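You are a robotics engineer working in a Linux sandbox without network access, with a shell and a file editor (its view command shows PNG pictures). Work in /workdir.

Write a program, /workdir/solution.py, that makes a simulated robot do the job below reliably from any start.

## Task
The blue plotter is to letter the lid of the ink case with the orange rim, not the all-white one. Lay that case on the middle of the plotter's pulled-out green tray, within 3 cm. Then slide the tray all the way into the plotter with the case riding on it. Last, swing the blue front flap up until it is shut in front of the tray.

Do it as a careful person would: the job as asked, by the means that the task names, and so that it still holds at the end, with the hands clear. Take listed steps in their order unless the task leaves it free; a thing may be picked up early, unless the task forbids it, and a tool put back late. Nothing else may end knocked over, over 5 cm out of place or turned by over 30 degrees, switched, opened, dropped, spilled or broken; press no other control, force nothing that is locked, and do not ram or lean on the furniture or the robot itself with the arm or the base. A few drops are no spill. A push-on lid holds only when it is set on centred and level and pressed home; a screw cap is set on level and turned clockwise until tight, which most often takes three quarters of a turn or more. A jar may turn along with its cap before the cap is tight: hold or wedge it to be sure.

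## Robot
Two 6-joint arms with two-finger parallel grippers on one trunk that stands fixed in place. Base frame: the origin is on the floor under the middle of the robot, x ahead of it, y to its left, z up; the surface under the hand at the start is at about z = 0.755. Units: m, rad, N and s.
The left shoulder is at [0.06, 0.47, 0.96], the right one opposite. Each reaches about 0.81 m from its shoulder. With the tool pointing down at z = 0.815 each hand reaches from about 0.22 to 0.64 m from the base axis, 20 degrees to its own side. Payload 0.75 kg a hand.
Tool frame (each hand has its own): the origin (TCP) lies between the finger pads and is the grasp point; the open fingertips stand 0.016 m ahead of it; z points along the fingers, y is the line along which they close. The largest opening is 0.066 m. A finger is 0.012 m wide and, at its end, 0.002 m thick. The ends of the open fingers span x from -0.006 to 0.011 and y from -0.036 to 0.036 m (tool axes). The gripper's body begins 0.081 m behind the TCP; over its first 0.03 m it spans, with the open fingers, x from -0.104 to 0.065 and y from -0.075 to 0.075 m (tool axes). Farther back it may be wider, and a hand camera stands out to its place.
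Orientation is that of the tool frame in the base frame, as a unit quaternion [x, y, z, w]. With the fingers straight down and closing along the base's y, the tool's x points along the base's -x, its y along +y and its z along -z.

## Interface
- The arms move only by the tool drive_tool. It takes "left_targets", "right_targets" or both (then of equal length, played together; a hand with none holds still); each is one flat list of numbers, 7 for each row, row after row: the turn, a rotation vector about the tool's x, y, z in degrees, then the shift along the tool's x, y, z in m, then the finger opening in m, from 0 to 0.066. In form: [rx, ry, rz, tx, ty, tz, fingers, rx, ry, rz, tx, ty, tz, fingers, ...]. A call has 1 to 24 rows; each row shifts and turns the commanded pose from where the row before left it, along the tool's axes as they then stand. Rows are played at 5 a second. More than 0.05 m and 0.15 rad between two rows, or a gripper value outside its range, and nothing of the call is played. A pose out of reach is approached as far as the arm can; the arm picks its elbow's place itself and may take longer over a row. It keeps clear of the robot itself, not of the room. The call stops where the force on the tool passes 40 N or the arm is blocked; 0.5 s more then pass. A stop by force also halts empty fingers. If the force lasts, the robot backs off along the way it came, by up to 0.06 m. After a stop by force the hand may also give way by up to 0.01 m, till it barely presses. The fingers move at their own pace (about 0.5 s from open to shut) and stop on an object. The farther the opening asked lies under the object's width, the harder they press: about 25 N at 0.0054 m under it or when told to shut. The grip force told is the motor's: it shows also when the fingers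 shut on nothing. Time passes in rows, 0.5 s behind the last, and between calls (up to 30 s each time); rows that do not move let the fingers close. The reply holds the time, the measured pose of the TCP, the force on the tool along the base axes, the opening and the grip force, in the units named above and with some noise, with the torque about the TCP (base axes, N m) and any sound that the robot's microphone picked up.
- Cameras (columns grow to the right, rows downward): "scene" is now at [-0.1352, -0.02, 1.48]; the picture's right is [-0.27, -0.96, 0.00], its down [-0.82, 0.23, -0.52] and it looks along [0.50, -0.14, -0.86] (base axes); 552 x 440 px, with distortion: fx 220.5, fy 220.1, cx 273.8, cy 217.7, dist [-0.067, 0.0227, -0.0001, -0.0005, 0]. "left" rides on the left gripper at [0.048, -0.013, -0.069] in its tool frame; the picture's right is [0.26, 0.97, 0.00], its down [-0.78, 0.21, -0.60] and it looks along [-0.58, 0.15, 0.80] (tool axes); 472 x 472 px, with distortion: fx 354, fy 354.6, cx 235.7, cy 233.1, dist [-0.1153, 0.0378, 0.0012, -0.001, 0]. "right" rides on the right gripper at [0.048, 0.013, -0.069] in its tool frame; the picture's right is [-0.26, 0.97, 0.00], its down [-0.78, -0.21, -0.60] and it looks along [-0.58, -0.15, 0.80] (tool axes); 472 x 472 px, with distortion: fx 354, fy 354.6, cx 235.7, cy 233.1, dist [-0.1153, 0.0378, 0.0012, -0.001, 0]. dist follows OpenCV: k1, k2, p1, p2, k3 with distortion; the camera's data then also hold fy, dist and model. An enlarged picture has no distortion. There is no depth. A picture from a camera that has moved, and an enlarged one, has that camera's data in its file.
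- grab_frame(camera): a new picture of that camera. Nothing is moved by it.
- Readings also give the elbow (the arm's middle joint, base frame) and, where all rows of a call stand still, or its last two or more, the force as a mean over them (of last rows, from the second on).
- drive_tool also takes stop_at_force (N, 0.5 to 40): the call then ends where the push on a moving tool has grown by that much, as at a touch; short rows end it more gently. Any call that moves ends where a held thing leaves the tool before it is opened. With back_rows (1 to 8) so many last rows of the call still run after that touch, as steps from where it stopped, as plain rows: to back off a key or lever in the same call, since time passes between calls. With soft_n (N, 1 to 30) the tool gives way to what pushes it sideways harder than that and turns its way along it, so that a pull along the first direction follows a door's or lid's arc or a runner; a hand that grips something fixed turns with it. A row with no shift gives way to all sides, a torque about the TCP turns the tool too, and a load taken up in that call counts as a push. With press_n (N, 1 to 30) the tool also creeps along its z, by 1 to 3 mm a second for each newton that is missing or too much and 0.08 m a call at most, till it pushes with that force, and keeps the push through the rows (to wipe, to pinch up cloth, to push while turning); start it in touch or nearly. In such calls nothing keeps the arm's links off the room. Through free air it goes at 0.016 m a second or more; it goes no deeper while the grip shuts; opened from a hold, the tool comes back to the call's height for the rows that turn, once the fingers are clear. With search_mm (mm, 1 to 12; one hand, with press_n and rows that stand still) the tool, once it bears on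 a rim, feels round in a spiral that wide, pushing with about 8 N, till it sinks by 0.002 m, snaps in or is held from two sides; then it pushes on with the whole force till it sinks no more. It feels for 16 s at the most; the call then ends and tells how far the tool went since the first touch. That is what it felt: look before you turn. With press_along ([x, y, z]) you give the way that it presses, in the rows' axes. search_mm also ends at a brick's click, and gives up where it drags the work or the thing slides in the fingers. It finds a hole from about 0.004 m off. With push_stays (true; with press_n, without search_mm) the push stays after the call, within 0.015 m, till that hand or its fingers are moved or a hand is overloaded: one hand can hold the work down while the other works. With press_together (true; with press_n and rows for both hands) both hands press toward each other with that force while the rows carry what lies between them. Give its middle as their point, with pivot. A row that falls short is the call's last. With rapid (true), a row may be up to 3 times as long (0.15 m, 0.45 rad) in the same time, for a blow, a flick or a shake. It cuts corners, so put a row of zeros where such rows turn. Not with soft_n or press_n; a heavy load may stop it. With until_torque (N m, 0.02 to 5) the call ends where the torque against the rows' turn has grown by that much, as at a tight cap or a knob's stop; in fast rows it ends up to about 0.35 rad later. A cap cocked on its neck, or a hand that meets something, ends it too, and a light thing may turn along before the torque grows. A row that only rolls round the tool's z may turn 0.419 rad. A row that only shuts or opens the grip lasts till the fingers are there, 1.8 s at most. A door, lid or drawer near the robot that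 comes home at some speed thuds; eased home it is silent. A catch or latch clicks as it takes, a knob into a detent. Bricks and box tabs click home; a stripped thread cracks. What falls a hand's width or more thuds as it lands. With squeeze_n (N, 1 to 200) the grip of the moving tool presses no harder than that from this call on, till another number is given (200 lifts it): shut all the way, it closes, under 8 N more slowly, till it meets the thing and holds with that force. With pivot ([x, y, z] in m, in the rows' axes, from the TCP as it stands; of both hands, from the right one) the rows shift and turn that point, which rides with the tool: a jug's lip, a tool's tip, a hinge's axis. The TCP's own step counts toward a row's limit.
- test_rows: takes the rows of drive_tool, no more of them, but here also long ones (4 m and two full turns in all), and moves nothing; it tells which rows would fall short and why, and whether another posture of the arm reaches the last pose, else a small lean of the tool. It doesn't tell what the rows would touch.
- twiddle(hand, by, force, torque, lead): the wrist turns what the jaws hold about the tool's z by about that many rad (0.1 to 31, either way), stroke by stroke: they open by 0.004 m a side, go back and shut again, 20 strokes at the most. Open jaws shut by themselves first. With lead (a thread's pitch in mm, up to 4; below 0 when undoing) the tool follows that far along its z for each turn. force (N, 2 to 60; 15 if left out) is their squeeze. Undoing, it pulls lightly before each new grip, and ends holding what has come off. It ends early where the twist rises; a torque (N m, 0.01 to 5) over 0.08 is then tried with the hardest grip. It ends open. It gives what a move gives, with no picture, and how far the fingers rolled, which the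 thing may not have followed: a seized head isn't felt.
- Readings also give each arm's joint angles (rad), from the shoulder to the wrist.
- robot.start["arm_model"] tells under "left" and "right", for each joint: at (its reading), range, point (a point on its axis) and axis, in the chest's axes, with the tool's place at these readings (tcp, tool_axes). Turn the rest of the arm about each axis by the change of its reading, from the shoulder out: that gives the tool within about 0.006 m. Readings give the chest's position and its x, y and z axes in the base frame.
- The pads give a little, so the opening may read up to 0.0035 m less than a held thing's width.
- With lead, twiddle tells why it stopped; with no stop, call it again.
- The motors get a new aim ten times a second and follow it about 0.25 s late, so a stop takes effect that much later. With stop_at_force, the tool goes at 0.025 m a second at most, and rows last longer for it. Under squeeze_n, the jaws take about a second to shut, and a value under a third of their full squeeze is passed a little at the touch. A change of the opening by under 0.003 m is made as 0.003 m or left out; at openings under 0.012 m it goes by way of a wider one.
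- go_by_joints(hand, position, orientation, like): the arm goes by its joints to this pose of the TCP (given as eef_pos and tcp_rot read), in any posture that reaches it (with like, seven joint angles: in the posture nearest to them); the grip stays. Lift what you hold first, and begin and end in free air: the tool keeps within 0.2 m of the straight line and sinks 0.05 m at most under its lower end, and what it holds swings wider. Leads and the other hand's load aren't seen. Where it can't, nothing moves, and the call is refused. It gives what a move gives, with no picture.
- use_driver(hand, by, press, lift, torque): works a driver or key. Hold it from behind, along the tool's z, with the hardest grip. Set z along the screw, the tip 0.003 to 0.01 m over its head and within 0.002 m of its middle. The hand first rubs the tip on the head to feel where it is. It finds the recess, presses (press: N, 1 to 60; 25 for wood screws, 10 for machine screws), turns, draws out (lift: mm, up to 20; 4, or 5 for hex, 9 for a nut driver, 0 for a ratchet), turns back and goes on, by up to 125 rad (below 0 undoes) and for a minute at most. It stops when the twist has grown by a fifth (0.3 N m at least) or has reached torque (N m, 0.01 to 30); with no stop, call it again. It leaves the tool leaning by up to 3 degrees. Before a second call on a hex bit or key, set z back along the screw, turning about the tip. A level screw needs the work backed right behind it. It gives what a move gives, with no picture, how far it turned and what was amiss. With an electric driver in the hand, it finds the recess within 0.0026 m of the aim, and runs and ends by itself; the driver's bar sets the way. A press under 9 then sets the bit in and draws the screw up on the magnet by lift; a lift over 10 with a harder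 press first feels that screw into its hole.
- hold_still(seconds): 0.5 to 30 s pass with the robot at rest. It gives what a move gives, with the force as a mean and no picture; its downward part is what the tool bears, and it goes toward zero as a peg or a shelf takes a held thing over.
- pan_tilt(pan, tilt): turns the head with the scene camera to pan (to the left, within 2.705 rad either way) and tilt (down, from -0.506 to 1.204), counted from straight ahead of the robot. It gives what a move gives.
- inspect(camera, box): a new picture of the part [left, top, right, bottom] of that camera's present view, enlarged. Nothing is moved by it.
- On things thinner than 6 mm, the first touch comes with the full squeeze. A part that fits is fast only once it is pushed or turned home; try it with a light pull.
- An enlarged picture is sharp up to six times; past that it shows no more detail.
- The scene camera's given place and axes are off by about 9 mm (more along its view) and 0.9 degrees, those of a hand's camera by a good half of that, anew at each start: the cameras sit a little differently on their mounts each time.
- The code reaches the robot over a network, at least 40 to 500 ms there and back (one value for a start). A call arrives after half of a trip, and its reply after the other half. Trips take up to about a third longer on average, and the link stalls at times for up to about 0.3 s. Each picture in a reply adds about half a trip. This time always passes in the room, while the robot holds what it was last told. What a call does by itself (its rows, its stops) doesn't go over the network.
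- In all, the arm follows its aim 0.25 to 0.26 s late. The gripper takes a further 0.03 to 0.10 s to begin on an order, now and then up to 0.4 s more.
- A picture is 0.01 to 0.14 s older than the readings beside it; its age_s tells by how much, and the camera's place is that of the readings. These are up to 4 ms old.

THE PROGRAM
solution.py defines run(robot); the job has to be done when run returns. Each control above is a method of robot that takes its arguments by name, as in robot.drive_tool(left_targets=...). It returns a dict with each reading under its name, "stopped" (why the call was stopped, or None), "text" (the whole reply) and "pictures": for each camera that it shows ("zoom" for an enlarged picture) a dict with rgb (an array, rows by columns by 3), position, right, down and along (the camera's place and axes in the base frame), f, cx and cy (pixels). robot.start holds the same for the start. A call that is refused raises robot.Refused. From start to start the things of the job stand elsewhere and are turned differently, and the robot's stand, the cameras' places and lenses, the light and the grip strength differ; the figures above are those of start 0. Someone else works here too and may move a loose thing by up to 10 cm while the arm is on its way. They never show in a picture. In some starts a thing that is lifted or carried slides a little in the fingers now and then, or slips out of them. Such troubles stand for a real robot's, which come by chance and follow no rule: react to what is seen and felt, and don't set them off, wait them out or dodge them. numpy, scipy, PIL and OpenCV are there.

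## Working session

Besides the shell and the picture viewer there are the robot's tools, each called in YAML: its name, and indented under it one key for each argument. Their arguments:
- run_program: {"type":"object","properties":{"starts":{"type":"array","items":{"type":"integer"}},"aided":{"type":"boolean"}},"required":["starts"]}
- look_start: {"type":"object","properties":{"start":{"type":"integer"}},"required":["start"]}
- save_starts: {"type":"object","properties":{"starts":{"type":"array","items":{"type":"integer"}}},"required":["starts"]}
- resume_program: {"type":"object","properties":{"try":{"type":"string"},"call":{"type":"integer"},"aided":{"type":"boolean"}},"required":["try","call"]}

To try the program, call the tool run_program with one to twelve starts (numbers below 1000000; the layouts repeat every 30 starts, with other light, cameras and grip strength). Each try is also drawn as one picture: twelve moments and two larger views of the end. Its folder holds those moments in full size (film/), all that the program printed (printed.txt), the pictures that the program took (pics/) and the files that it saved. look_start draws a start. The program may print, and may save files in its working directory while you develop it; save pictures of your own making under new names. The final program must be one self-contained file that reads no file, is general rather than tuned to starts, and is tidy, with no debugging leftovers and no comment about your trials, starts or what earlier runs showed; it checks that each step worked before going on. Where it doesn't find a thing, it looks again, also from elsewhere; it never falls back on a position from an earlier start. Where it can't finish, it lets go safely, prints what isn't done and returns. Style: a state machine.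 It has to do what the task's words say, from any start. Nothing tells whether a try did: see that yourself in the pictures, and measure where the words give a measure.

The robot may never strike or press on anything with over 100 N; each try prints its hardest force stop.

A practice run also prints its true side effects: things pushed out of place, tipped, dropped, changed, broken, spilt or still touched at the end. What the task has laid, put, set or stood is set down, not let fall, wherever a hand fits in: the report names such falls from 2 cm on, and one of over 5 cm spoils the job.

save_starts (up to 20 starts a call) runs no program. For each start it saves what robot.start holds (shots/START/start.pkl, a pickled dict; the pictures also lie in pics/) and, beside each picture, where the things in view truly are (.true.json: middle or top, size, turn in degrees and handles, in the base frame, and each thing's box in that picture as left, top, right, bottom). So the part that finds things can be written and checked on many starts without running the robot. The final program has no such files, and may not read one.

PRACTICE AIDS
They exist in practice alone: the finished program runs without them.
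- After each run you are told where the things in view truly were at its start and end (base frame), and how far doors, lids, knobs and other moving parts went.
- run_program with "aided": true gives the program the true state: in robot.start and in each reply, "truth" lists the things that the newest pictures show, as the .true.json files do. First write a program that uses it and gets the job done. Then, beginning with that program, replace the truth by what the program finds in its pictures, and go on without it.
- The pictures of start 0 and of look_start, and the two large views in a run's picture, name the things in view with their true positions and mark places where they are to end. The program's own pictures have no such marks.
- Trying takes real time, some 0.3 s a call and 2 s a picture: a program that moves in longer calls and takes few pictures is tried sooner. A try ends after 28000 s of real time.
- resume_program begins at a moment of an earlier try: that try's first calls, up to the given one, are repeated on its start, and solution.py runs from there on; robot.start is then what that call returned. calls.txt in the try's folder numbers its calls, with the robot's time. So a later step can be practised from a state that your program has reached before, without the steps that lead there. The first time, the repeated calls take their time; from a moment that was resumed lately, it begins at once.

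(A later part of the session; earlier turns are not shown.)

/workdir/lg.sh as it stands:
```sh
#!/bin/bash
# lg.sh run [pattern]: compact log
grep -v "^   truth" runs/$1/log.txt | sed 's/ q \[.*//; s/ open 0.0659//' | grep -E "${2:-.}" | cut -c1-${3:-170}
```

run_program:
  starts: [32,43,49,50,51,52,53,54,55,57,58,59]

```text
start 32: the program ran to its end; ended at 145 s after 100 calls; force stops 0; side effects: none; picture: runs/013_start32/film.png
truly, at the start (base frame, m): shut ink case middle [0.042, 0.891, 0.764], turned -135.0 degrees; pen plotter mat top [0.258, 0.845, 0.787], turned -45.0 degrees; pen plotter bed middle [0.256, 0.843, 0.784], slid to 0.135 (shut 0.0, open 0.135); pen plotter flap middle [0.26, 0.847, 0.774], turned to 90.0 degrees (shut 0.0, open 90.0); shut ink case middle [0.325, 0.608, 0.764], turned -135.0 degrees
truly, at the end (base frame, m): shut ink case middle [0.347, 0.942, 0.796], turned -148.0 degrees; pen plotter bed middle [0.352, 0.939, 0.784], slid to 0.0 (shut 0.0, open 0.135); pen plotter flap middle [0.294, 0.881, 0.816], turned to -0.0 degrees (shut 0.0, open 90.0); shut ink case middle [0.325, 0.608, 0.764], turned -135.0 degrees
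truly, parts that move: pen plotter bed slides from 0 (shut) to 135 (open) mm: 135 at the start, -0 to 135 on the way, 0 at the end; pen plotter flap turns from 0 (shut) to 90 (open) degrees: 90 at the start, -0 to 90 on the way, -0 at the end; pen plotter start button slides from 0 (shut) to 3 (open) mm: -0 at the start, -0 to -0 on the way, -0 at the end; pen plotter pen slides from 0 (shut) to 6 (open) mm: -0 at the start, -0 to -0 on the way, -0 at the end; pen plotter power button slides from 0 (shut) to 3 (open) mm: -0 at the start, -0 to -0 on the way, -0 at the end; credenza top right drawer slides from 0 (shut) to 315 (open) mm: 0 at the start, 0 to 0 on the way, 0 at the end; credenza top left drawer slides from 0 (shut) to 315 (open) mm: 0 at the start, 0 to 0 on the way, 0 at the end; credenza middle right drawer slides from 0 (shut) to 315 (open) mm: 0 at the start, 0 to 0 on the way, 0 at the end
GRASP: the case is not where it was
Done.

start 43: the program ran to its end; ended at 131 s after 85 calls; force stops 2, the hardest at 40 N; side effects: none; picture: runs/013_start43/film.png
truly, at the start (base frame, m): shut ink case middle [0.175, 0.674, 0.764], turned -137.0 degrees; pen plotter mat top [0.47, 0.633, 0.787], turned -45.0 degrees; pen plotter bed middle [0.468, 0.631, 0.784], slid to 0.135 (shut 0.0, open 0.135); pen plotter flap middle [0.472, 0.635, 0.774], turned to 90.0 degrees (shut 0.0, open 90.0); jar lid middle [0.265, 1.057, 0.919], turned -135.0 degrees; wired paper posy middle [0.265, 1.057, 0.861], turned -15.0 degrees; wired paper posy middle [0.265, 1.057, 0.832], turned -55.0 degrees; craft book middle [0.208, 1.122, 0.858], turned -45.0 degrees; flower jar middle [0.265, 1.057, 0.83], turned -135.0 degrees; mesh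 magazine file middle [0.196, 1.147, 0.92], turned -45.0 degrees; craft book middle [0.19, 1.139, 0.854], turned -45.0 degrees; wired paper posy middle [0.265, 1.057, 0.803], turned -95.0 degrees; craft book middle [0.14, 1.189, 0.9], turned -45.0 degrees; jar lid middle [0.389, 1.032, 0.934], turned -135.0 degrees; wired paper posy middle [0.265, 1.057, 0.774], turned -135.0 degrees; craft book middle [0.122, 1.207, 0.896], turned -45.0 degrees
truly, at the end (base frame, m): shut ink case middle [0.561, 0.729, 0.796], turned 60.0 degrees; pen plotter bed middle [0.564, 0.727, 0.784], slid to 0.0 (shut 0.0, open 0.135); pen plotter flap middle [0.506, 0.669, 0.816], turned to -0.0 degrees (shut 0.0, open 90.0)
truly, parts that move: pen plotter bed slides from 0 (shut) to 135 (open) mm: 135 at the start, -0 to 135 on the way, 0 at the end; pen plotter flap turns from 0 (shut) to 90 (open) degrees: 90 at the start, -0 to 90 on the way, -0 at the end; credenza top right drawer slides from 0 (shut) to 315 (open) mm: 0 at the start, 0 to 0 on the way, 0 at the end; credenza top left drawer slides from 0 (shut) to 315 (open) mm: 0 at the start, 0 to 0 on the way, 0 at the end; credenza middle left drawer slides from 0 (shut) to 315 (open) mm: 0 at the start, 0 to 0 on the way, 0 at the end; credenza middle right drawer slides from 0 (shut) to 315 (open) mm: 0 at the start, 0 to 0 on the way, 0 at the end; pen plotter power button slides from 0 (shut) to 3 (open) mm: -0 at the start, -0 to -0 on the way, -0 at the end; pen plotter start button slides from 0 (shut) to 3 (open) mm: -0 at the start, -0 to -0 on the way, -0 at the end
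Done.

start 49: the program ran to its end; ended at 128 s after 86 calls; force stops 0; side effects: none; picture: runs/013_start49/film.png
truly, at the start (base frame, m): shut ink case middle [0.68, -0.325, 0.764], turned 90.0 degrees; pen plotter mat top [0.465, -0.53, 0.787], turned -180.0 degrees; pen plotter bed middle [0.465, -0.527, 0.784], slid to 0.135 (shut 0.0, open 0.135); pen plotter flap middle [0.465, -0.533, 0.774], turned to 90.0 degrees (shut 0.0, open 90.0); pen plotter start button middle [0.293, -0.607, 0.895], slid to -0.0 (shut 0.0, open 0.003); pen plotter power button middle [0.243, -0.607, 0.895], slid to -0.0 (shut 0.0, open 0.003); shut ink case middle [0.28, -0.325, 0.764], turned 90.0 degrees; pen plotter middle [0.465, -0.665, 0.839], turned -180.0 degrees
truly, at the end (base frame, m): shut ink case middle [0.468, -0.663, 0.796], turned -120.0 degrees; pen plotter bed middle [0.465, -0.662, 0.784], slid to 0.0 (shut 0.0, open 0.135); pen plotter flap middle [0.465, -0.581, 0.816], turned to -0.0 degrees (shut 0.0, open 90.0); pen plotter power button middle [0.243, -0.608, 0.895], slid to -0.0 (shut 0.0, open 0.003); pen plotter start button middle [0.293, -0.608, 0.895], slid to -0.0 (shut 0.0, open 0.003); shut ink case middle [0.28, -0.325, 0.764], turned 90.0 degrees; pen plotter middle [0.465, -0.665, 0.839], turned -180.0 degrees
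truly, parts that move: pen plotter bed slides from 0 (shut) to 135 (open) mm: 135 at the start, -0 to 135 on the way, 0 at the end; pen plotter flap turns from 0 (shut) to 90 (open) degrees: 90 at the start, -0 to 90 on the way, -0 at the end; pen plotter start button slides from 0 (shut) to 3 (open) mm: -0 at the start, -0 to -0 on the way, -0 at the end; pen plotter power button slides from 0 (shut) to 3 (open) mm: -0 at the start, -0 to -0 on the way, -0 at the end; credenza top right drawer slides from 0 (shut) to 315 (open) mm: 0 at the start, 0 to 0 on the way, 0 at the end; credenza top left drawer slides from 0 (shut) to 315 (open) mm: 0 at the start, 0 to 0 on the way, 0 at the end; credenza middle right drawer slides from 0 (shut) to 315 (open) mm: 0 at the start, 0 to 0 on the way, 0 at the end; credenza middle left drawer slides from 0 (shut) to 315 (open) mm: 0 at the start, 0 to 0 on the way, 0 at the end
Done.

start 50: the program ran to its end; ended at 150 s after 114 calls; force stops 0; side effects: none; picture: runs/013_start50/film.png
truly, at the start (base frame, m): shut ink case middle [0.598, 0.088, 0.764], turned 135.0 degrees; pen plotter mat top [0.562, -0.117, 0.787], turned -135.0 degrees; pen plotter bed middle [0.56, -0.115, 0.784], slid to 0.135 (shut 0.0, open 0.135); pen plotter flap middle [0.564, -0.119, 0.774], turned to 90.0 degrees (shut 0.0, open 90.0); pen plotter power button middle [0.46, -0.328, 0.895], slid to -0.0 (shut 0.0, open 0.003); pen plotter start button middle [0.495, -0.293, 0.895], slid to -0.0 (shut 0.0, open 0.003); shut ink case middle [0.315, -0.194, 0.764], turned 135.0 degrees; pen plotter middle [0.658, -0.212, 0.839], turned -135.0 degrees; credenza top right drawer middle [0.544, -0.097, 0.621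], slid to 0.0 (shut 0.0, open 0.315); pen plotter plug middle [0.839, -0.274, 0.838], turned -135.0 degrees
truly, at the end (base frame, m): shut ink case middle [0.656, -0.211, 0.796], turned 165.0 degrees; pen plotter mat top [0.658, -0.212, 0.787], turned -135.0 degrees; pen plotter bed middle [0.656, -0.21, 0.784], slid to 0.0 (shut 0.0, open 0.135); pen plotter flap middle [0.598, -0.153, 0.816], turned to -0.0 degrees (shut 0.0, open 90.0); pen plotter power button middle [0.46, -0.328, 0.895], slid to -0.0 (shut 0.0, open 0.003); pen plotter start button middle [0.495, -0.293, 0.895], slid to -0.0 (shut 0.0, open 0.003); shut ink case middle [0.315, -0.194, 0.764], turned 135.0 degrees
truly, parts that move: pen plotter bed slides from 0 (shut) to 135 (open) mm: 135 at the start, -0 to 135 on the way, 0 at the end; pen plotter flap turns from 0 (shut) to 90 (open) degrees: 90 at the start, -0 to 90 on the way, -0 at the end; pen plotter power button slides from 0 (shut) to 3 (open) mm: -0 at the start, -0 to -0 on the way, -0 at the end; pen plotter start button slides from 0 (shut) to 3 (open) mm: -0 at the start, -0 to -0 on the way, -0 at the end; credenza top right drawer slides from 0 (shut) to 315 (open) mm: 0 at the start, 0 to 0 on the way, 0 at the end; pen plotter carriage slides from -170 (shut) to 170 (open) mm: 150 at the start, 150 to 150 on the way, 150 at the end; credenza top left drawer slides from 0 (shut) to 315 (open) mm: 0 at the start, 0 to 0 on the way, 0 at the end; credenza middle right drawer slides from 0 (shut) to 315 (open) mm: 0 at the start, 0 to 0 on the way, 0 at the end
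Done.

start 51: the program ran to its end; ended at 103 s after 83 calls; force stops 0; side effects: none; picture: runs/013_start51/film.png
truly, at the start (base frame, m): shut ink case middle [0.338, 0.23, 0.764], turned 180.0 degrees; pen plotter mat top [0.43, 0.015, 0.787], turned -90.0 degrees; pen plotter bed middle [0.427, 0.015, 0.784], slid to 0.135 (shut 0.0, open 0.135); pen plotter flap middle [0.433, 0.015, 0.774], turned to 90.0 degrees (shut 0.0, open 90.0); pen plotter start button middle [0.507, -0.157, 0.895], slid to -0.0 (shut 0.0, open 0.003); pen plotter power button middle [0.507, -0.207, 0.895], slid to -0.0 (shut 0.0, open 0.003); shut ink case middle [0.338, -0.17, 0.764], turned 180.0 degrees; pen plotter middle [0.565, 0.015, 0.839], turned -90.0 degrees; jar lid middle [0.655, 0.355, 0.934], turned 180.0 degrees; wired paper posy middle [0.655, 0.355, 0.874], turned -60.0 degrees; jar lid middle [0.585, 0.46, 0.919], turned 180.0 degrees; wired paper posy middle [0.655, 0.355, 0.841], turned -100.0 degrees; flower jar middle [0.655, 0.355, 0.837], turned 180.0 degrees; wired paper posy middle [0.585, 0.46, 0.861], turned -60.0 degrees; wired paper posy middle [0.655, 0.355, 0.808], turned -140.0 degrees; wired paper posy middle [0.585, 0.46, 0.832], turned -100.0 degrees
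truly, at the end (base frame, m): pen plotter bed middle [0.562, 0.015, 0.784], slid to 0.0 (shut 0.0, open 0.135); pen plotter flap middle [0.481, 0.015, 0.816], turned to -0.0 degrees (shut 0.0, open 90.0); pen plotter power button middle [0.507, -0.207, 0.895], slid to -0.0 (shut 0.0, open 0.003); shut ink case middle [0.338, -0.17, 0.764], turned 180.0 degrees; jar lid middle [0.585, 0.46, 0.919], turned 180.0 degrees; pen plotter start button middle [0.507, -0.157, 0.895], slid to -0.0 (shut 0.0, open 0.003)
truly, parts that move: pen plotter bed slides from 0 (shut) to 135 (open) mm: 135 at the start, -0 to 135 on the way, 0 at the end; pen plotter flap turns from 0 (shut) to 90 (open) degrees: 90 at the start, -0 to 90 on the way, -0 at the end; pen plotter start button slides from 0 (shut) to 3 (open) mm: -0 at the start, -0 to -0 on the way, -0 at the end; pen plotter power button slides from 0 (shut) to 3 (open) mm: -0 at the start, -0 to -0 on the way, -0 at the end; pen plotter carriage slides from -170 (shut) to 170 (open) mm: 150 at the start, 150 to 150 on the way, 150 at the end; pen plotter pen holder slides from -40 (shut) to 40 (open) mm: -0 at the start, -0 to -0 on the way, 0 at the end; pen plotter pen slides from 0 (shut) to 6 (open) mm: -0 at the start, -0 to -0 on the way, -0 at the end
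Done.

start 52: the program ran to its end; ended at 119 s after 81 calls; force stops 0; side effects: none; picture: runs/013_start52/film.png
truly, at the start (base frame, m): shut ink case middle [0.263, 0.167, 0.764], turned -89.0 degrees; pen plotter mat top [0.43, -0.035, 0.787], turned -90.0 degrees; pen plotter bed middle [0.427, -0.035, 0.784], slid to 0.135 (shut 0.0, open 0.135); pen plotter flap middle [0.433, -0.035, 0.774], turned to 90.0 degrees (shut 0.0, open 90.0); pen plotter start button middle [0.507, -0.207, 0.895], slid to -0.0 (shut 0.0, open 0.003); pen plotter power button middle [0.507, -0.257, 0.895], slid to -0.0 (shut 0.0, open 0.003); shut ink case middle [0.342, -0.22, 0.764], turned 180.0 degrees; pen plotter middle [0.565, -0.035, 0.839], turned -90.0 degrees
truly, at the end (base frame, m): shut ink case middle [0.562, -0.035, 0.796], turned 165.0 degrees; pen plotter bed middle [0.562, -0.035, 0.784], slid to 0.0 (shut 0.0, open 0.135); pen plotter flap middle [0.481, -0.035, 0.816], turned to -0.0 degrees (shut 0.0, open 90.0); pen plotter power button middle [0.507, -0.257, 0.895], slid to -0.0 (shut 0.0, open 0.003); shut ink case middle [0.342, -0.22, 0.764], turned 180.0 degrees; pen plotter start button middle [0.507, -0.207, 0.895], slid to -0.0 (shut 0.0, open 0.003); jar lid middle [0.585, 0.41, 0.919], turned 180.0 degrees; wired paper posy middle [0.585, 0.41, 0.861], turned -60.0 degrees
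truly, parts that move: pen plotter bed slides from 0 (shut) to 135 (open) mm: 135 at the start, -0 to 135 on the way, 0 at the end; pen plotter flap turns from 0 (shut) to 90 (open) degrees: 90 at the start, -0 to 90 on the way, -0 at the end; pen plotter start button slides from 0 (shut) to 3 (open) mm: -0 at the start, -0 to -0 on the way, -0 at the end; pen plotter power button slides from 0 (shut) to 3 (open) mm: -0 at the start, -0 to -0 on the way, -0 at the end; pen plotter carriage slides from -170 (shut) to 170 (open) mm: 150 at the start, 150 to 150 on the way, 150 at the end; pen plotter pen holder slides from -40 (shut) to 40 (open) mm: 0 at the start, 0 to 0 on the way, -0 at the end; pen plotter pen slides from 0 (shut) to 6 (open) mm: -0 at the start, -0 to -0 on the way, -0 at the end
Done.

start 53: the program ran to its end; ended at 106 s after 85 calls; force stops 0; side effects: none; picture: runs/013_start53/film.png
truly, at the start (base frame, m): shut ink case middle [0.725, -0.322, 0.764], turned -179.0 degrees; pen plotter mat top [0.565, -0.43, 0.787], turned -180.0 degrees; pen plotter bed middle [0.565, -0.427, 0.784], slid to 0.135 (shut 0.0, open 0.135); pen plotter flap middle [0.565, -0.433, 0.774], turned to 90.0 degrees (shut 0.0, open 90.0); pen plotter power button middle [0.343, -0.507, 0.895], slid to -0.0 (shut 0.0, open 0.003); pen plotter start button middle [0.393, -0.507, 0.895], slid to -0.0 (shut 0.0, open 0.003); shut ink case middle [0.324, -0.31, 0.764], turned 90.0 degrees; pen plotter middle [0.565, -0.565, 0.839], turned -180.0 degrees
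truly, at the end (base frame, m): shut ink case middle [0.566, -0.556, 0.796], turned 122.0 degrees; pen plotter bed middle [0.565, -0.562, 0.784], slid to 0.0 (shut 0.0, open 0.135); pen plotter flap middle [0.565, -0.481, 0.816], turned to -0.0 degrees (shut 0.0, open 90.0); pen plotter power button middle [0.343, -0.508, 0.895], slid to -0.0 (shut 0.0, open 0.003); pen plotter start button middle [0.393, -0.508, 0.895], slid to -0.0 (shut 0.0, open 0.003); shut ink case middle [0.324, -0.31, 0.764], turned 90.0 degrees
truly, parts that move: pen plotter bed slides from 0 (shut) to 135 (open) mm: 135 at the start, -0 to 135 on the way, 0 at the end; pen plotter flap turns from 0 (shut) to 90 (open) degrees: 90 at the start, -0 to 90 on the way, -0 at the end; pen plotter power button slides from 0 (shut) to 3 (open) mm: -0 at the start, -0 to -0 on the way, -0 at the end; pen plotter start button slides from 0 (shut) to 3 (open) mm: -0 at the start, -0 to -0 on the way, -0 at the end; credenza top right drawer slides from 0 (shut) to 315 (open) mm: 0 at the start, 0 to 0 on the way, 0 at the end; credenza middle right drawer slides from 0 (shut) to 315 (open) mm: 0 at the start, 0 to 0 on the way, 0 at the end; credenza top left drawer slides from 0 (shut) to 315 (open) mm: 0 at the start, 0 to 0 on the way, 0 at the end; pen plotter carriage slides from -170 (shut) to 170 (open) mm: 150 at the start, 150 to 150 on the way, 150 at the end
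Done.

start 54: the program ran to its end; ended at 151 s after 115 calls; force stops 0; side effects: none; picture: runs/013_start54/film.png
truly, at the start (base frame, m): shut ink case middle [0.615, -0.106, 0.764], turned 135.0 degrees; pen plotter mat top [0.562, -0.329, 0.787], turned -135.0 degrees; pen plotter bed middle [0.56, -0.327, 0.784], slid to 0.135 (shut 0.0, open 0.135); pen plotter flap middle [0.564, -0.331, 0.774], turned to 90.0 degrees (shut 0.0, open 90.0); shut ink case middle [0.332, -0.389, 0.764], turned 135.0 degrees; pen plotter power button middle [0.46, -0.541, 0.895], slid to -0.0 (shut 0.0, open 0.003); roller embosser roller middle [0.568, 0.903, 0.81], turned to -0.0 degrees (shut 0.0, open 360.0); roller embosser middle [0.559, 0.912, 0.819], turned -135.0 degrees; pen plotter middle [0.658, -0.424, 0.839], turned -135.0 degrees
truly, at the end (base frame, m): pen plotter bed middle [0.656, -0.422, 0.784], slid to 0.0 (shut 0.0, open 0.135); pen plotter flap middle [0.598, -0.365, 0.816], turned to -0.0 degrees (shut 0.0, open 90.0); shut ink case middle [0.332, -0.389, 0.764], turned 135.0 degrees; pen plotter power button middle [0.46, -0.541, 0.895], slid to -0.0 (shut 0.0, open 0.003); pen plotter start button middle [0.495, -0.505, 0.895], slid to -0.0 (shut 0.0, open 0.003)
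truly, parts that move: pen plotter bed slides from 0 (shut) to 135 (open) mm: 135 at the start, -0 to 135 on the way, 0 at the end; pen plotter flap turns from 0 (shut) to 90 (open) degrees: 90 at the start, -0 to 90 on the way, -0 at the end; pen plotter power button slides from 0 (shut) to 3 (open) mm: -0 at the start, -0 to -0 on the way, -0 at the end; roller embosser roller turns from 0 (shut) to 360 (open) degrees: -0 at the start, -0 to -0 on the way, -0 at the end; pen plotter start button slides from 0 (shut) to 3 (open) mm: -0 at the start, -0 to -0 on the way, -0 at the end; credenza top right drawer slides from 0 (shut) to 315 (open) mm: 0 at the start, 0 to 0 on the way, 0 at the end; credenza middle right drawer slides from 0 (shut) to 315 (open) mm: 0 at the start, 0 to 0 on the way, 0 at the end; credenza top left drawer slides from 0 (shut) to 315 (open) mm: 0 at the start, 0 to 0 on the way, 0 at the end
CARRY: the right arm was stopped: stopped in row 5 (right hand): the held thing left the tool; the commanded p
GRASP: the case is not where it was
Done.

start 55: the program ran to its end; ended at 155 s after 103 calls; force stops 0; side effects: none; picture: runs/013_start55/film.png
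truly, at the start (base frame, m): shut ink case middle [0.735, -0.333, 0.764], turned 2.0 degrees; pen plotter mat top [0.515, -0.48, 0.787], turned -180.0 degrees; pen plotter bed middle [0.515, -0.477, 0.784], slid to 0.135 (shut 0.0, open 0.135); pen plotter flap middle [0.515, -0.483, 0.774], turned to 90.0 degrees (shut 0.0, open 90.0); pen plotter start button middle [0.343, -0.557, 0.895], slid to -0.0 (shut 0.0, open 0.003); pen plotter power button middle [0.293, -0.557, 0.895], slid to -0.0 (shut 0.0, open 0.003); shut ink case middle [0.33, -0.326, 0.764], turned 90.0 degrees; pen plotter middle [0.515, -0.615, 0.839], turned -180.0 degrees; credenza top right drawer middle [0.516, -0.453, 0.621], slid to 0.0 (shut 0.0, open 0.315); pen plotter plug middle [0.6, -0.787, 0.838], turned -180.0 degrees
truly, at the end (base frame, m): shut ink case middle [0.517, -0.602, 0.796], turned -57.0 degrees; pen plotter bed middle [0.515, -0.612, 0.784], slid to 0.0 (shut 0.0, open 0.135); pen plotter flap middle [0.515, -0.531, 0.816], turned to -0.0 degrees (shut 0.0, open 90.0); pen plotter power button middle [0.293, -0.558, 0.895], slid to -0.0 (shut 0.0, open 0.003); pen plotter start button middle [0.343, -0.558, 0.895], slid to -0.0 (shut 0.0, open 0.003); shut ink case middle [0.33, -0.326, 0.764], turned 90.0 degrees; pen plotter middle [0.515, -0.615, 0.839], turned -180.0 degrees
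truly, parts that move: pen plotter bed slides from 0 (shut) to 135 (open) mm: 135 at the start, -0 to 135 on the way, 0 at the end; pen plotter flap turns from 0 (shut) to 90 (open) degrees: 90 at the start, -0 to 90 on the way, -0 at the end; pen plotter start button slides from 0 (shut) to 3 (open) mm: -0 at the start, -0 to -0 on the way, -0 at the end; pen plotter power button slides from 0 (shut) to 3 (open) mm: -0 at the start, -0 to -0 on the way, -0 at the end; credenza top right drawer slides from 0 (shut) to 315 (open) mm: 0 at the start, 0 to 0 on the way, 0 at the end; credenza middle right drawer slides from 0 (shut) to 315 (open) mm: 0 at the start, 0 to 0 on the way, 0 at the end; credenza top left drawer slides from 0 (shut) to 315 (open) mm: 0 at the start, 0 to 0 on the way, 0 at the end; pen plotter carriage slides from -170 (shut) to 170 (open) mm: 150 at the start, 150 to 150 on the way, 150 at the end
CARRY: the right arm was stopped: stopped in row 7 (right hand): the held thing left the tool; the commanded p
Done.

start 57: the program ran to its end; ended at 109 s after 87 calls; force stops 2, the hardest at 41 N; side effects: none; picture: runs/013_start57/film.png
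truly, at the start (base frame, m): shut ink case middle [0.272, -0.088, 0.764], turned 1.0 degrees; pen plotter mat top [0.43, -0.335, 0.787], turned -90.0 degrees; pen plotter bed middle [0.427, -0.335, 0.784], slid to 0.135 (shut 0.0, open 0.135); pen plotter flap middle [0.433, -0.335, 0.774], turned to 90.0 degrees (shut 0.0, open 90.0); jar lid middle [0.585, 0.11, 0.919], turned 180.0 degrees; wired paper posy middle [0.585, 0.11, 0.861], turned -60.0 degrees; wired paper posy middle [0.585, 0.11, 0.832], turned -100.0 degrees; flower jar middle [0.585, 0.11, 0.83], turned 180.0 degrees; wired paper posy middle [0.585, 0.11, 0.803], turned -140.0 degrees; jar lid middle [0.655, 0.005, 0.934], turned -180.0 degrees; wired paper posy middle [0.655, 0.005, 0.874], turned -60.0 degrees; pen plotter start button middle [0.507, -0.507, 0.895], slid to -0.0 (shut 0.0, open 0.003); wired paper posy middle [0.585, 0.11, 0.774], turned -180.0 degrees; wired paper posy middle [0.655, 0.005, 0.841], turned -100.0 degrees; craft book middle [0.59, 0.196, 0.858], turned -90.0 degrees; flower jar middle [0.655, 0.005, 0.837], turned -180.0 degrees
truly, at the end (base frame, m): pen plotter bed middle [0.562, -0.335, 0.784], slid to 0.0 (shut 0.0, open 0.135); pen plotter flap middle [0.481, -0.335, 0.816], turned to -0.0 degrees (shut 0.0, open 90.0); shut ink case middle [0.261, -0.52, 0.764], turned -180.0 degrees; pen plotter start button middle [0.508, -0.507, 0.895], slid to -0.0 (shut 0.0, open 0.003); pen plotter power button middle [0.507, -0.557, 0.895], slid to -0.0 (shut 0.0, open 0.003); craft book middle [0.59, 0.342, 0.892], turned -90.0 degrees; craft book middle [0.59, 0.317, 0.896], turned -90.0 degrees; craft book middle [0.59, 0.292, 0.9], turned -90.0 degrees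; pen plotter middle [0.565, -0.335, 0.839], turned -90.0 degrees
truly, parts that move: pen plotter bed slides from 0 (shut) to 135 (open) mm: 135 at the start, -0 to 135 on the way, 0 at the end; pen plotter flap turns from 0 (shut) to 90 (open) degrees: 90 at the start, -0 to 90 on the way, -0 at the end; pen plotter start button slides from 0 (shut) to 3 (open) mm: -0 at the start, -0 to -0 on the way, -0 at the end; pen plotter power button slides from 0 (shut) to 3 (open) mm: -0 at the start, -0 to -0 on the way, -0 at the end; pen plotter pen holder slides from -40 (shut) to 40 (open) mm: 0 at the start, 0 to 0 on the way, 0 at the end; pen plotter carriage slides from -170 (shut) to 170 (open) mm: 150 at the start, 150 to 150 on the way, 150 at the end; pen plotter pen slides from 0 (shut) to 6 (open) mm: -0 at the start, -0 to -0 on the way, -0 at the end
FIND_PLOTTER: the left arm was stopped: stopped in row 3 (left hand): the force on the tool passed its limit a
Done.

start 58: the program ran to its end; ended at 134 s after 88 calls; force stops 1, the hardest at 40 N; side effects: none; picture: runs/013_start58/film.png
truly, at the start (base frame, m): shut ink case middle [0.59, -0.414, 0.764], turned 135.0 degrees; pen plotter mat top [0.562, -0.612, 0.787], turned -135.0 degrees; pen plotter bed middle [0.56, -0.61, 0.784], slid to 0.135 (shut 0.0, open 0.135); pen plotter flap middle [0.564, -0.614, 0.774], turned to 90.0 degrees (shut 0.0, open 90.0); shut ink case middle [0.308, -0.697, 0.764], turned 135.0 degrees
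truly, at the end (base frame, m): pen plotter bed middle [0.656, -0.705, 0.784], slid to 0.0 (shut 0.0, open 0.135); pen plotter flap middle [0.598, -0.648, 0.816], turned to -0.0 degrees (shut 0.0, open 90.0); shut ink case middle [0.308, -0.697, 0.764], turned 135.0 degrees
truly, parts that move: pen plotter bed slides from 0 (shut) to 135 (open) mm: 135 at the start, -0 to 135 on the way, 0 at the end; pen plotter flap turns from 0 (shut) to 90 (open) degrees: 90 at the start, -0 to 90 on the way, -0 at the end; pen plotter power button slides from 0 (shut) to 3 (open) mm: -0 at the start, -0 to -0 on the way, -0 at the end; pen plotter start button slides from 0 (shut) to 3 (open) mm: -0 at the start, -0 to -0 on the way, -0 at the end; credenza top right drawer slides from 0 (shut) to 315 (open) mm: 0 at the start, 0 to 0 on the way, 0 at the end; credenza top left drawer slides from 0 (shut) to 315 (open) mm: 0 at the start, 0 to 0 on the way, 0 at the end; credenza middle right drawer slides from 0 (shut) to 315 (open) mm: 0 at the start, 0 to 0 on the way, 0 at the end; pen plotter carriage slides from -170 (shut) to 170 (open) mm: 150 at the start, 150 to 150 on the way, 150 at the end
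FIND_PLOTTER: the left arm was stopped: stopped in row 3 (left hand): the force on the tool passed its limit a
Done.

start 59: the program ran to its end; ended at 159 s after 121 calls; force stops 0; side effects: none; picture: runs/013_start59/film.png
truly, at the start (base frame, m): shut ink case middle [0.59, -0.414, 0.764], turned 135.0 degrees; pen plotter bed middle [0.56, -0.61, 0.784], slid to 0.135 (shut 0.0, open 0.135); pen plotter flap middle [0.564, -0.614, 0.774], turned to 90.0 degrees (shut 0.0, open 90.0)
truly, at the end (base frame, m): pen plotter bed middle [0.656, -0.705, 0.784], slid to 0.0 (shut 0.0, open 0.135); pen plotter flap middle [0.598, -0.648, 0.816], turned to -0.0 degrees (shut 0.0, open 90.0); shut ink case middle [0.308, -0.697, 0.764], turned 135.0 degrees
truly, parts that move: pen plotter bed slides from 0 (shut) to 135 (open) mm: 135 at the start, -0 to 135 on the way, 0 at the end; pen plotter flap turns from 0 (shut) to 90 (open) degrees: 90 at the start, -0 to 90 on the way, -0 at the end; pen plotter start button slides from 0 (shut) to 3 (open) mm: -0 at the start, -0 to -0 on the way, -0 at the end; pen plotter power button slides from 0 (shut) to 3 (open) mm: -0 at the start, -0 to -0 on the way, -0 at the end; credenza top right drawer slides from 0 (shut) to 315 (open) mm: 0 at the start, 0 to 0 on the way, 0 at the end; credenza top left drawer slides from 0 (shut) to 315 (open) mm: 0 at the start, 0 to 0 on the way, 0 at the end; credenza middle right drawer slides from 0 (shut) to 315 (open) mm: 0 at the start, 0 to 0 on the way, 0 at the end; pen plotter pen slides from 0 (shut) to 6 (open) mm: -0 at the start, -0 to -0 on the way, -0 at the end
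CARRY: the right arm was stopped: stopped in row 3 (right hand): the held thing left the tool; the commanded p
CARRY: the right arm was stopped: stopped in row 1 (right hand): the held thing left the tool; the commanded p
APPROACH: the case is not where it was
GRASP: the case is not where it was
Done.
```

```bash
cd /workdir && for s in 57 58; do echo "--- $s"; head -24 runs/013_start$s/log.txt | cut -c1-330; done; echo; ./lg.sh 013_start43 "STOP|SOUND|pressed|^[A-Z]|shows_tray|==" 260
```

```text
--- 57
== find_plotter  (call 0, t 0.0)
  spot_plotter -> (0.4495 -0.3189 0.0000) h4.0 s0.0 [0.1s]
  #2 t2.9 r follow n5 free tool (-0.2398 -0.0447 1.1026) err [-2.5 -0.   2.6] F [8.6 4.3 6.5] open 0.0660 q [ 0.53 -0.6   1.96  0.    1.76  0.01]
   STOP stopped in row 3 (left hand): the force on the tool passed its limit at 40 N (the readings are from after the stop); the commanded pose is now the measured one
  #3 t4.0 l follow n18 free tool (-0.0705 0.3362 0.9730) err [ 113.8 -377.3 -127. ] F [-19.   29.9 -10. ] open 0.0660 q [1.   0.78 0.64 0.   1.74 0.96]
FIND_PLOTTER: the left arm was stopped: stopped in row 3 (left hand): the force on the tool passed its limit at 40 N (the readings are from after the stop); the commanded pose is now the measured one
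== back_off  (call 3, t 4.0)
== find_plotter  (call 3, t 4.0)
  spot_plotter -> (0.4495 -0.3189 0.0000) h4.0 s0.0 [0.1s]
  #5 t9.2 l follow n17 free tool (-0.1890 0.7147 1.0991) err [-4.7  1.2 -0.9] F [ 8.8 -5.7  8.5] open 0.0660 q [ 0.52 -0.61  1.98  0.01  1.75  0.  ]
  spot_plotter -> (0.4425 -0.3201 0.0000) h0.0 s0.0 [0.1s]
  fit_tray -> ok [0.1s]
  plotter (0.4339 -0.3113 0.0000) h0.5 s0.0
== find_case  (call 7, t 9.2)
  find_orange_case -> (-0.1568 0.2474 0.7722) h-179.2 s1.3 [0.2s]
  find_white_case -> None [0.2s]
  find_white_case -> (-0.1617 -0.1957 0.7598) h-179.6 s0.8 [0.2s]
== approach  (call 9, t 9.2)
  plan_next_move -> Transfer right cost 0.26 tilt 18 roll 0 goal (0.0000 0.0000 0.8060) h165.0 s0.0 [0.1s]
== survey  (call 9, t 9.2)
  #11 t13.0 r follow n8 free tool (-0.0957 0.0243 0.9765) err [ 3.3 -1.8 -2.2] F [-10.   -7.7  -3.1] open 0.0660 q [ 0.58 -0.04  1.91 -0.    1.28  0.58]
  fit_tray -> ok [0.1s]
  #12 correct by [ 8.6 22.2  1.1] mm [1.7 1.7 2.2] deg -> place_err [ 8.6 22.2  1.1] turn_err [1.7 1.7 2.2] mount [ 1.8 -4.   1.4] n3
  #13 t15.8 r follow n10 free tool (-0.1999 0.2464 0.8486) err [ 5.6 -0.3  0.1] F [0.1 0.1 5.6] open 0.0660 q [ 1.32  0.33  1.92 -0.44  0.83  1.55]
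--- 58
== find_plotter  (call 0, t 0.0)
  spot_plotter -> (0.5601 -0.5992 0.0000) h-43.0 s0.0 [0.3s]
  #2 t4.0 r follow n7 free tool (-0.2977 -0.1642 1.1001) err [-2.8 -2.2  0.1] F [ 2.7  0.4 -7.9] open 0.0660 q [-0.27 -0.6   1.97  0.01  1.76 -0.01]
   STOP stopped in row 3 (left hand): the force on the tool passed its limit at 40 N (the readings are from after the stop); the commanded pose is now the measured one
  #3 t5.3 l follow n19 free tool (-0.5853 0.2327 0.9671) err [ 334.3 -248.8 -132.9] F [-15.1  30.8  -9.7] open 0.0660 q [1.14 0.81 0.62 0.   1.74 1.11]
FIND_PLOTTER: the left arm was stopped: stopped in row 3 (left hand): the force on the tool passed its limit at 40 N (the readings are from after the stop); the commanded pose is now the measured one
== back_off  (call 3, t 5.3)
== find_plotter  (call 3, t 5.3)
  spot_plotter -> (0.5601 -0.5992 0.0000) h-43.0 s0.0 [0.3s]
  #5 t11.6 l follow n18 free tool (-0.9220 0.4826 1.1005) err [-2.4  1.2  0.5] F [ 9.1 -6.6 10. ] open 0.0660 q [ 0.51 -0.59  1.97  0.01  1.76 -0.02]
  spot_plotter -> (0.5652 -0.6181 0.0000) h-43.0 s0.0 [0.1s]
  fit_tray -> ok [0.1s]
  plotter (0.5684 -0.6140 0.0000) h-44.2 s0.0
== find_case  (call 7, t 11.6)
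  find_orange_case -> (-0.1174 0.1616 0.7723) h-179.9 s1.0 [0.1s]
  find_white_case -> None [0.1s]
  find_white_case -> (-0.1226 -0.2388 0.7754) h179.6 s0.4 [0.1s]
== approach  (call 9, t 11.6)
  plan_next_move -> Transfer right cost 0.03 tilt 18 roll 0 goal (0.0000 0.0000 0.8060) h-180.0 s0.0 [0.1s]
== survey  (call 9, t 11.6)
  #11 t18.3 r follow n12 free tool (-0.0994 0.0256 0.9657) err [ -1.1   0.2 -12.8] F [-18.1   1.4  -3.3] open 0.0660 q [-0.12  0.38  1.36  0.    1.43  0.64]
  fit_tray -> ok [0.0s]
  #12 correct by [8.6 1.7 2. ] mm [2.  0.7 2.6] deg -> place_err [8.6 1.7 2. ] turn_err [2.  0.7 2.6] mount [-3.1  2.3 -0.5] n3
  #13 t21.5 r follow n8 free tool (-0.1708 0.1592 0.8428) err [-4.8 -2.3 -5.7] F [ 3.  -0.5  6. ] open 0.0660 q [ 0.29  0.54  1.57 -0.32  0.88  1.19]

== find_plotter  (call 0, t 0.0)
== find_case  (call 5, t 9.7)
== approach  (call 12, t 15.3)
== survey  (call 12, t 15.3)
== grasp  (call 17, t 29.0)
== carry  (call 22, t 35.4)
== check_hold  (call 23, t 36.9)
== check_hold  (call 27, t 48.3)
== set_down  (call 28, t 48.3)
  pressed 0.007885689393749552 tip [0.0126 0.002  0.797 ] F [-9.7 -2.5 12.8] clicked False
== check_case  (call 36, t 59.8)
== survey  (call 36, t 59.8)
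== push_tray  (call 38, t 61.5)
== sight_white_case  (call 38, t 61.5)
== feel_table  (call 41, t 68.8)
   STOP stopped in row 1 (left hand): the force on the tool passed its limit at 40 N (the readings are from after the stop); the commanded pose is now the measured one
  pressed 0.008126554532728689 tip [-0.1003  0.0046  0.7644] F [-2.3 -2.   1. ] clicked False
  pressed 0.009739927526064576 tip [ 0.0521 -0.0058  0.7884] F [-21.1 -13.8   9.4] clicked False
== lift_flap  (call 58, t 93.2)
== feel_table  (call 59, t 94.5)
  pressed 0.005468458561948872 tip [-0.0622 -0.0805  0.7626] F [-21.2  -1.3  24.1] clicked False
   STOP stopped in row 1 (left hand): the force on the tool passed its limit at 40 N (the readings are from after the stop); the commanded pose is now the measured one
  pressed 0.009962907715839468 tip [-0.0351 -0.079   0.7631] F [-4.5 -2.3  4.7] clicked False
  shows_tray -> False [0.0s]
== latch_flap  (call 80, t 118.1)
   SOUND heard: click
  pressed 0.0017672270423359686 tip [ 0.0466 -0.0802  0.8446] F [-12.  -4.   5.] clicked True
Done.
```

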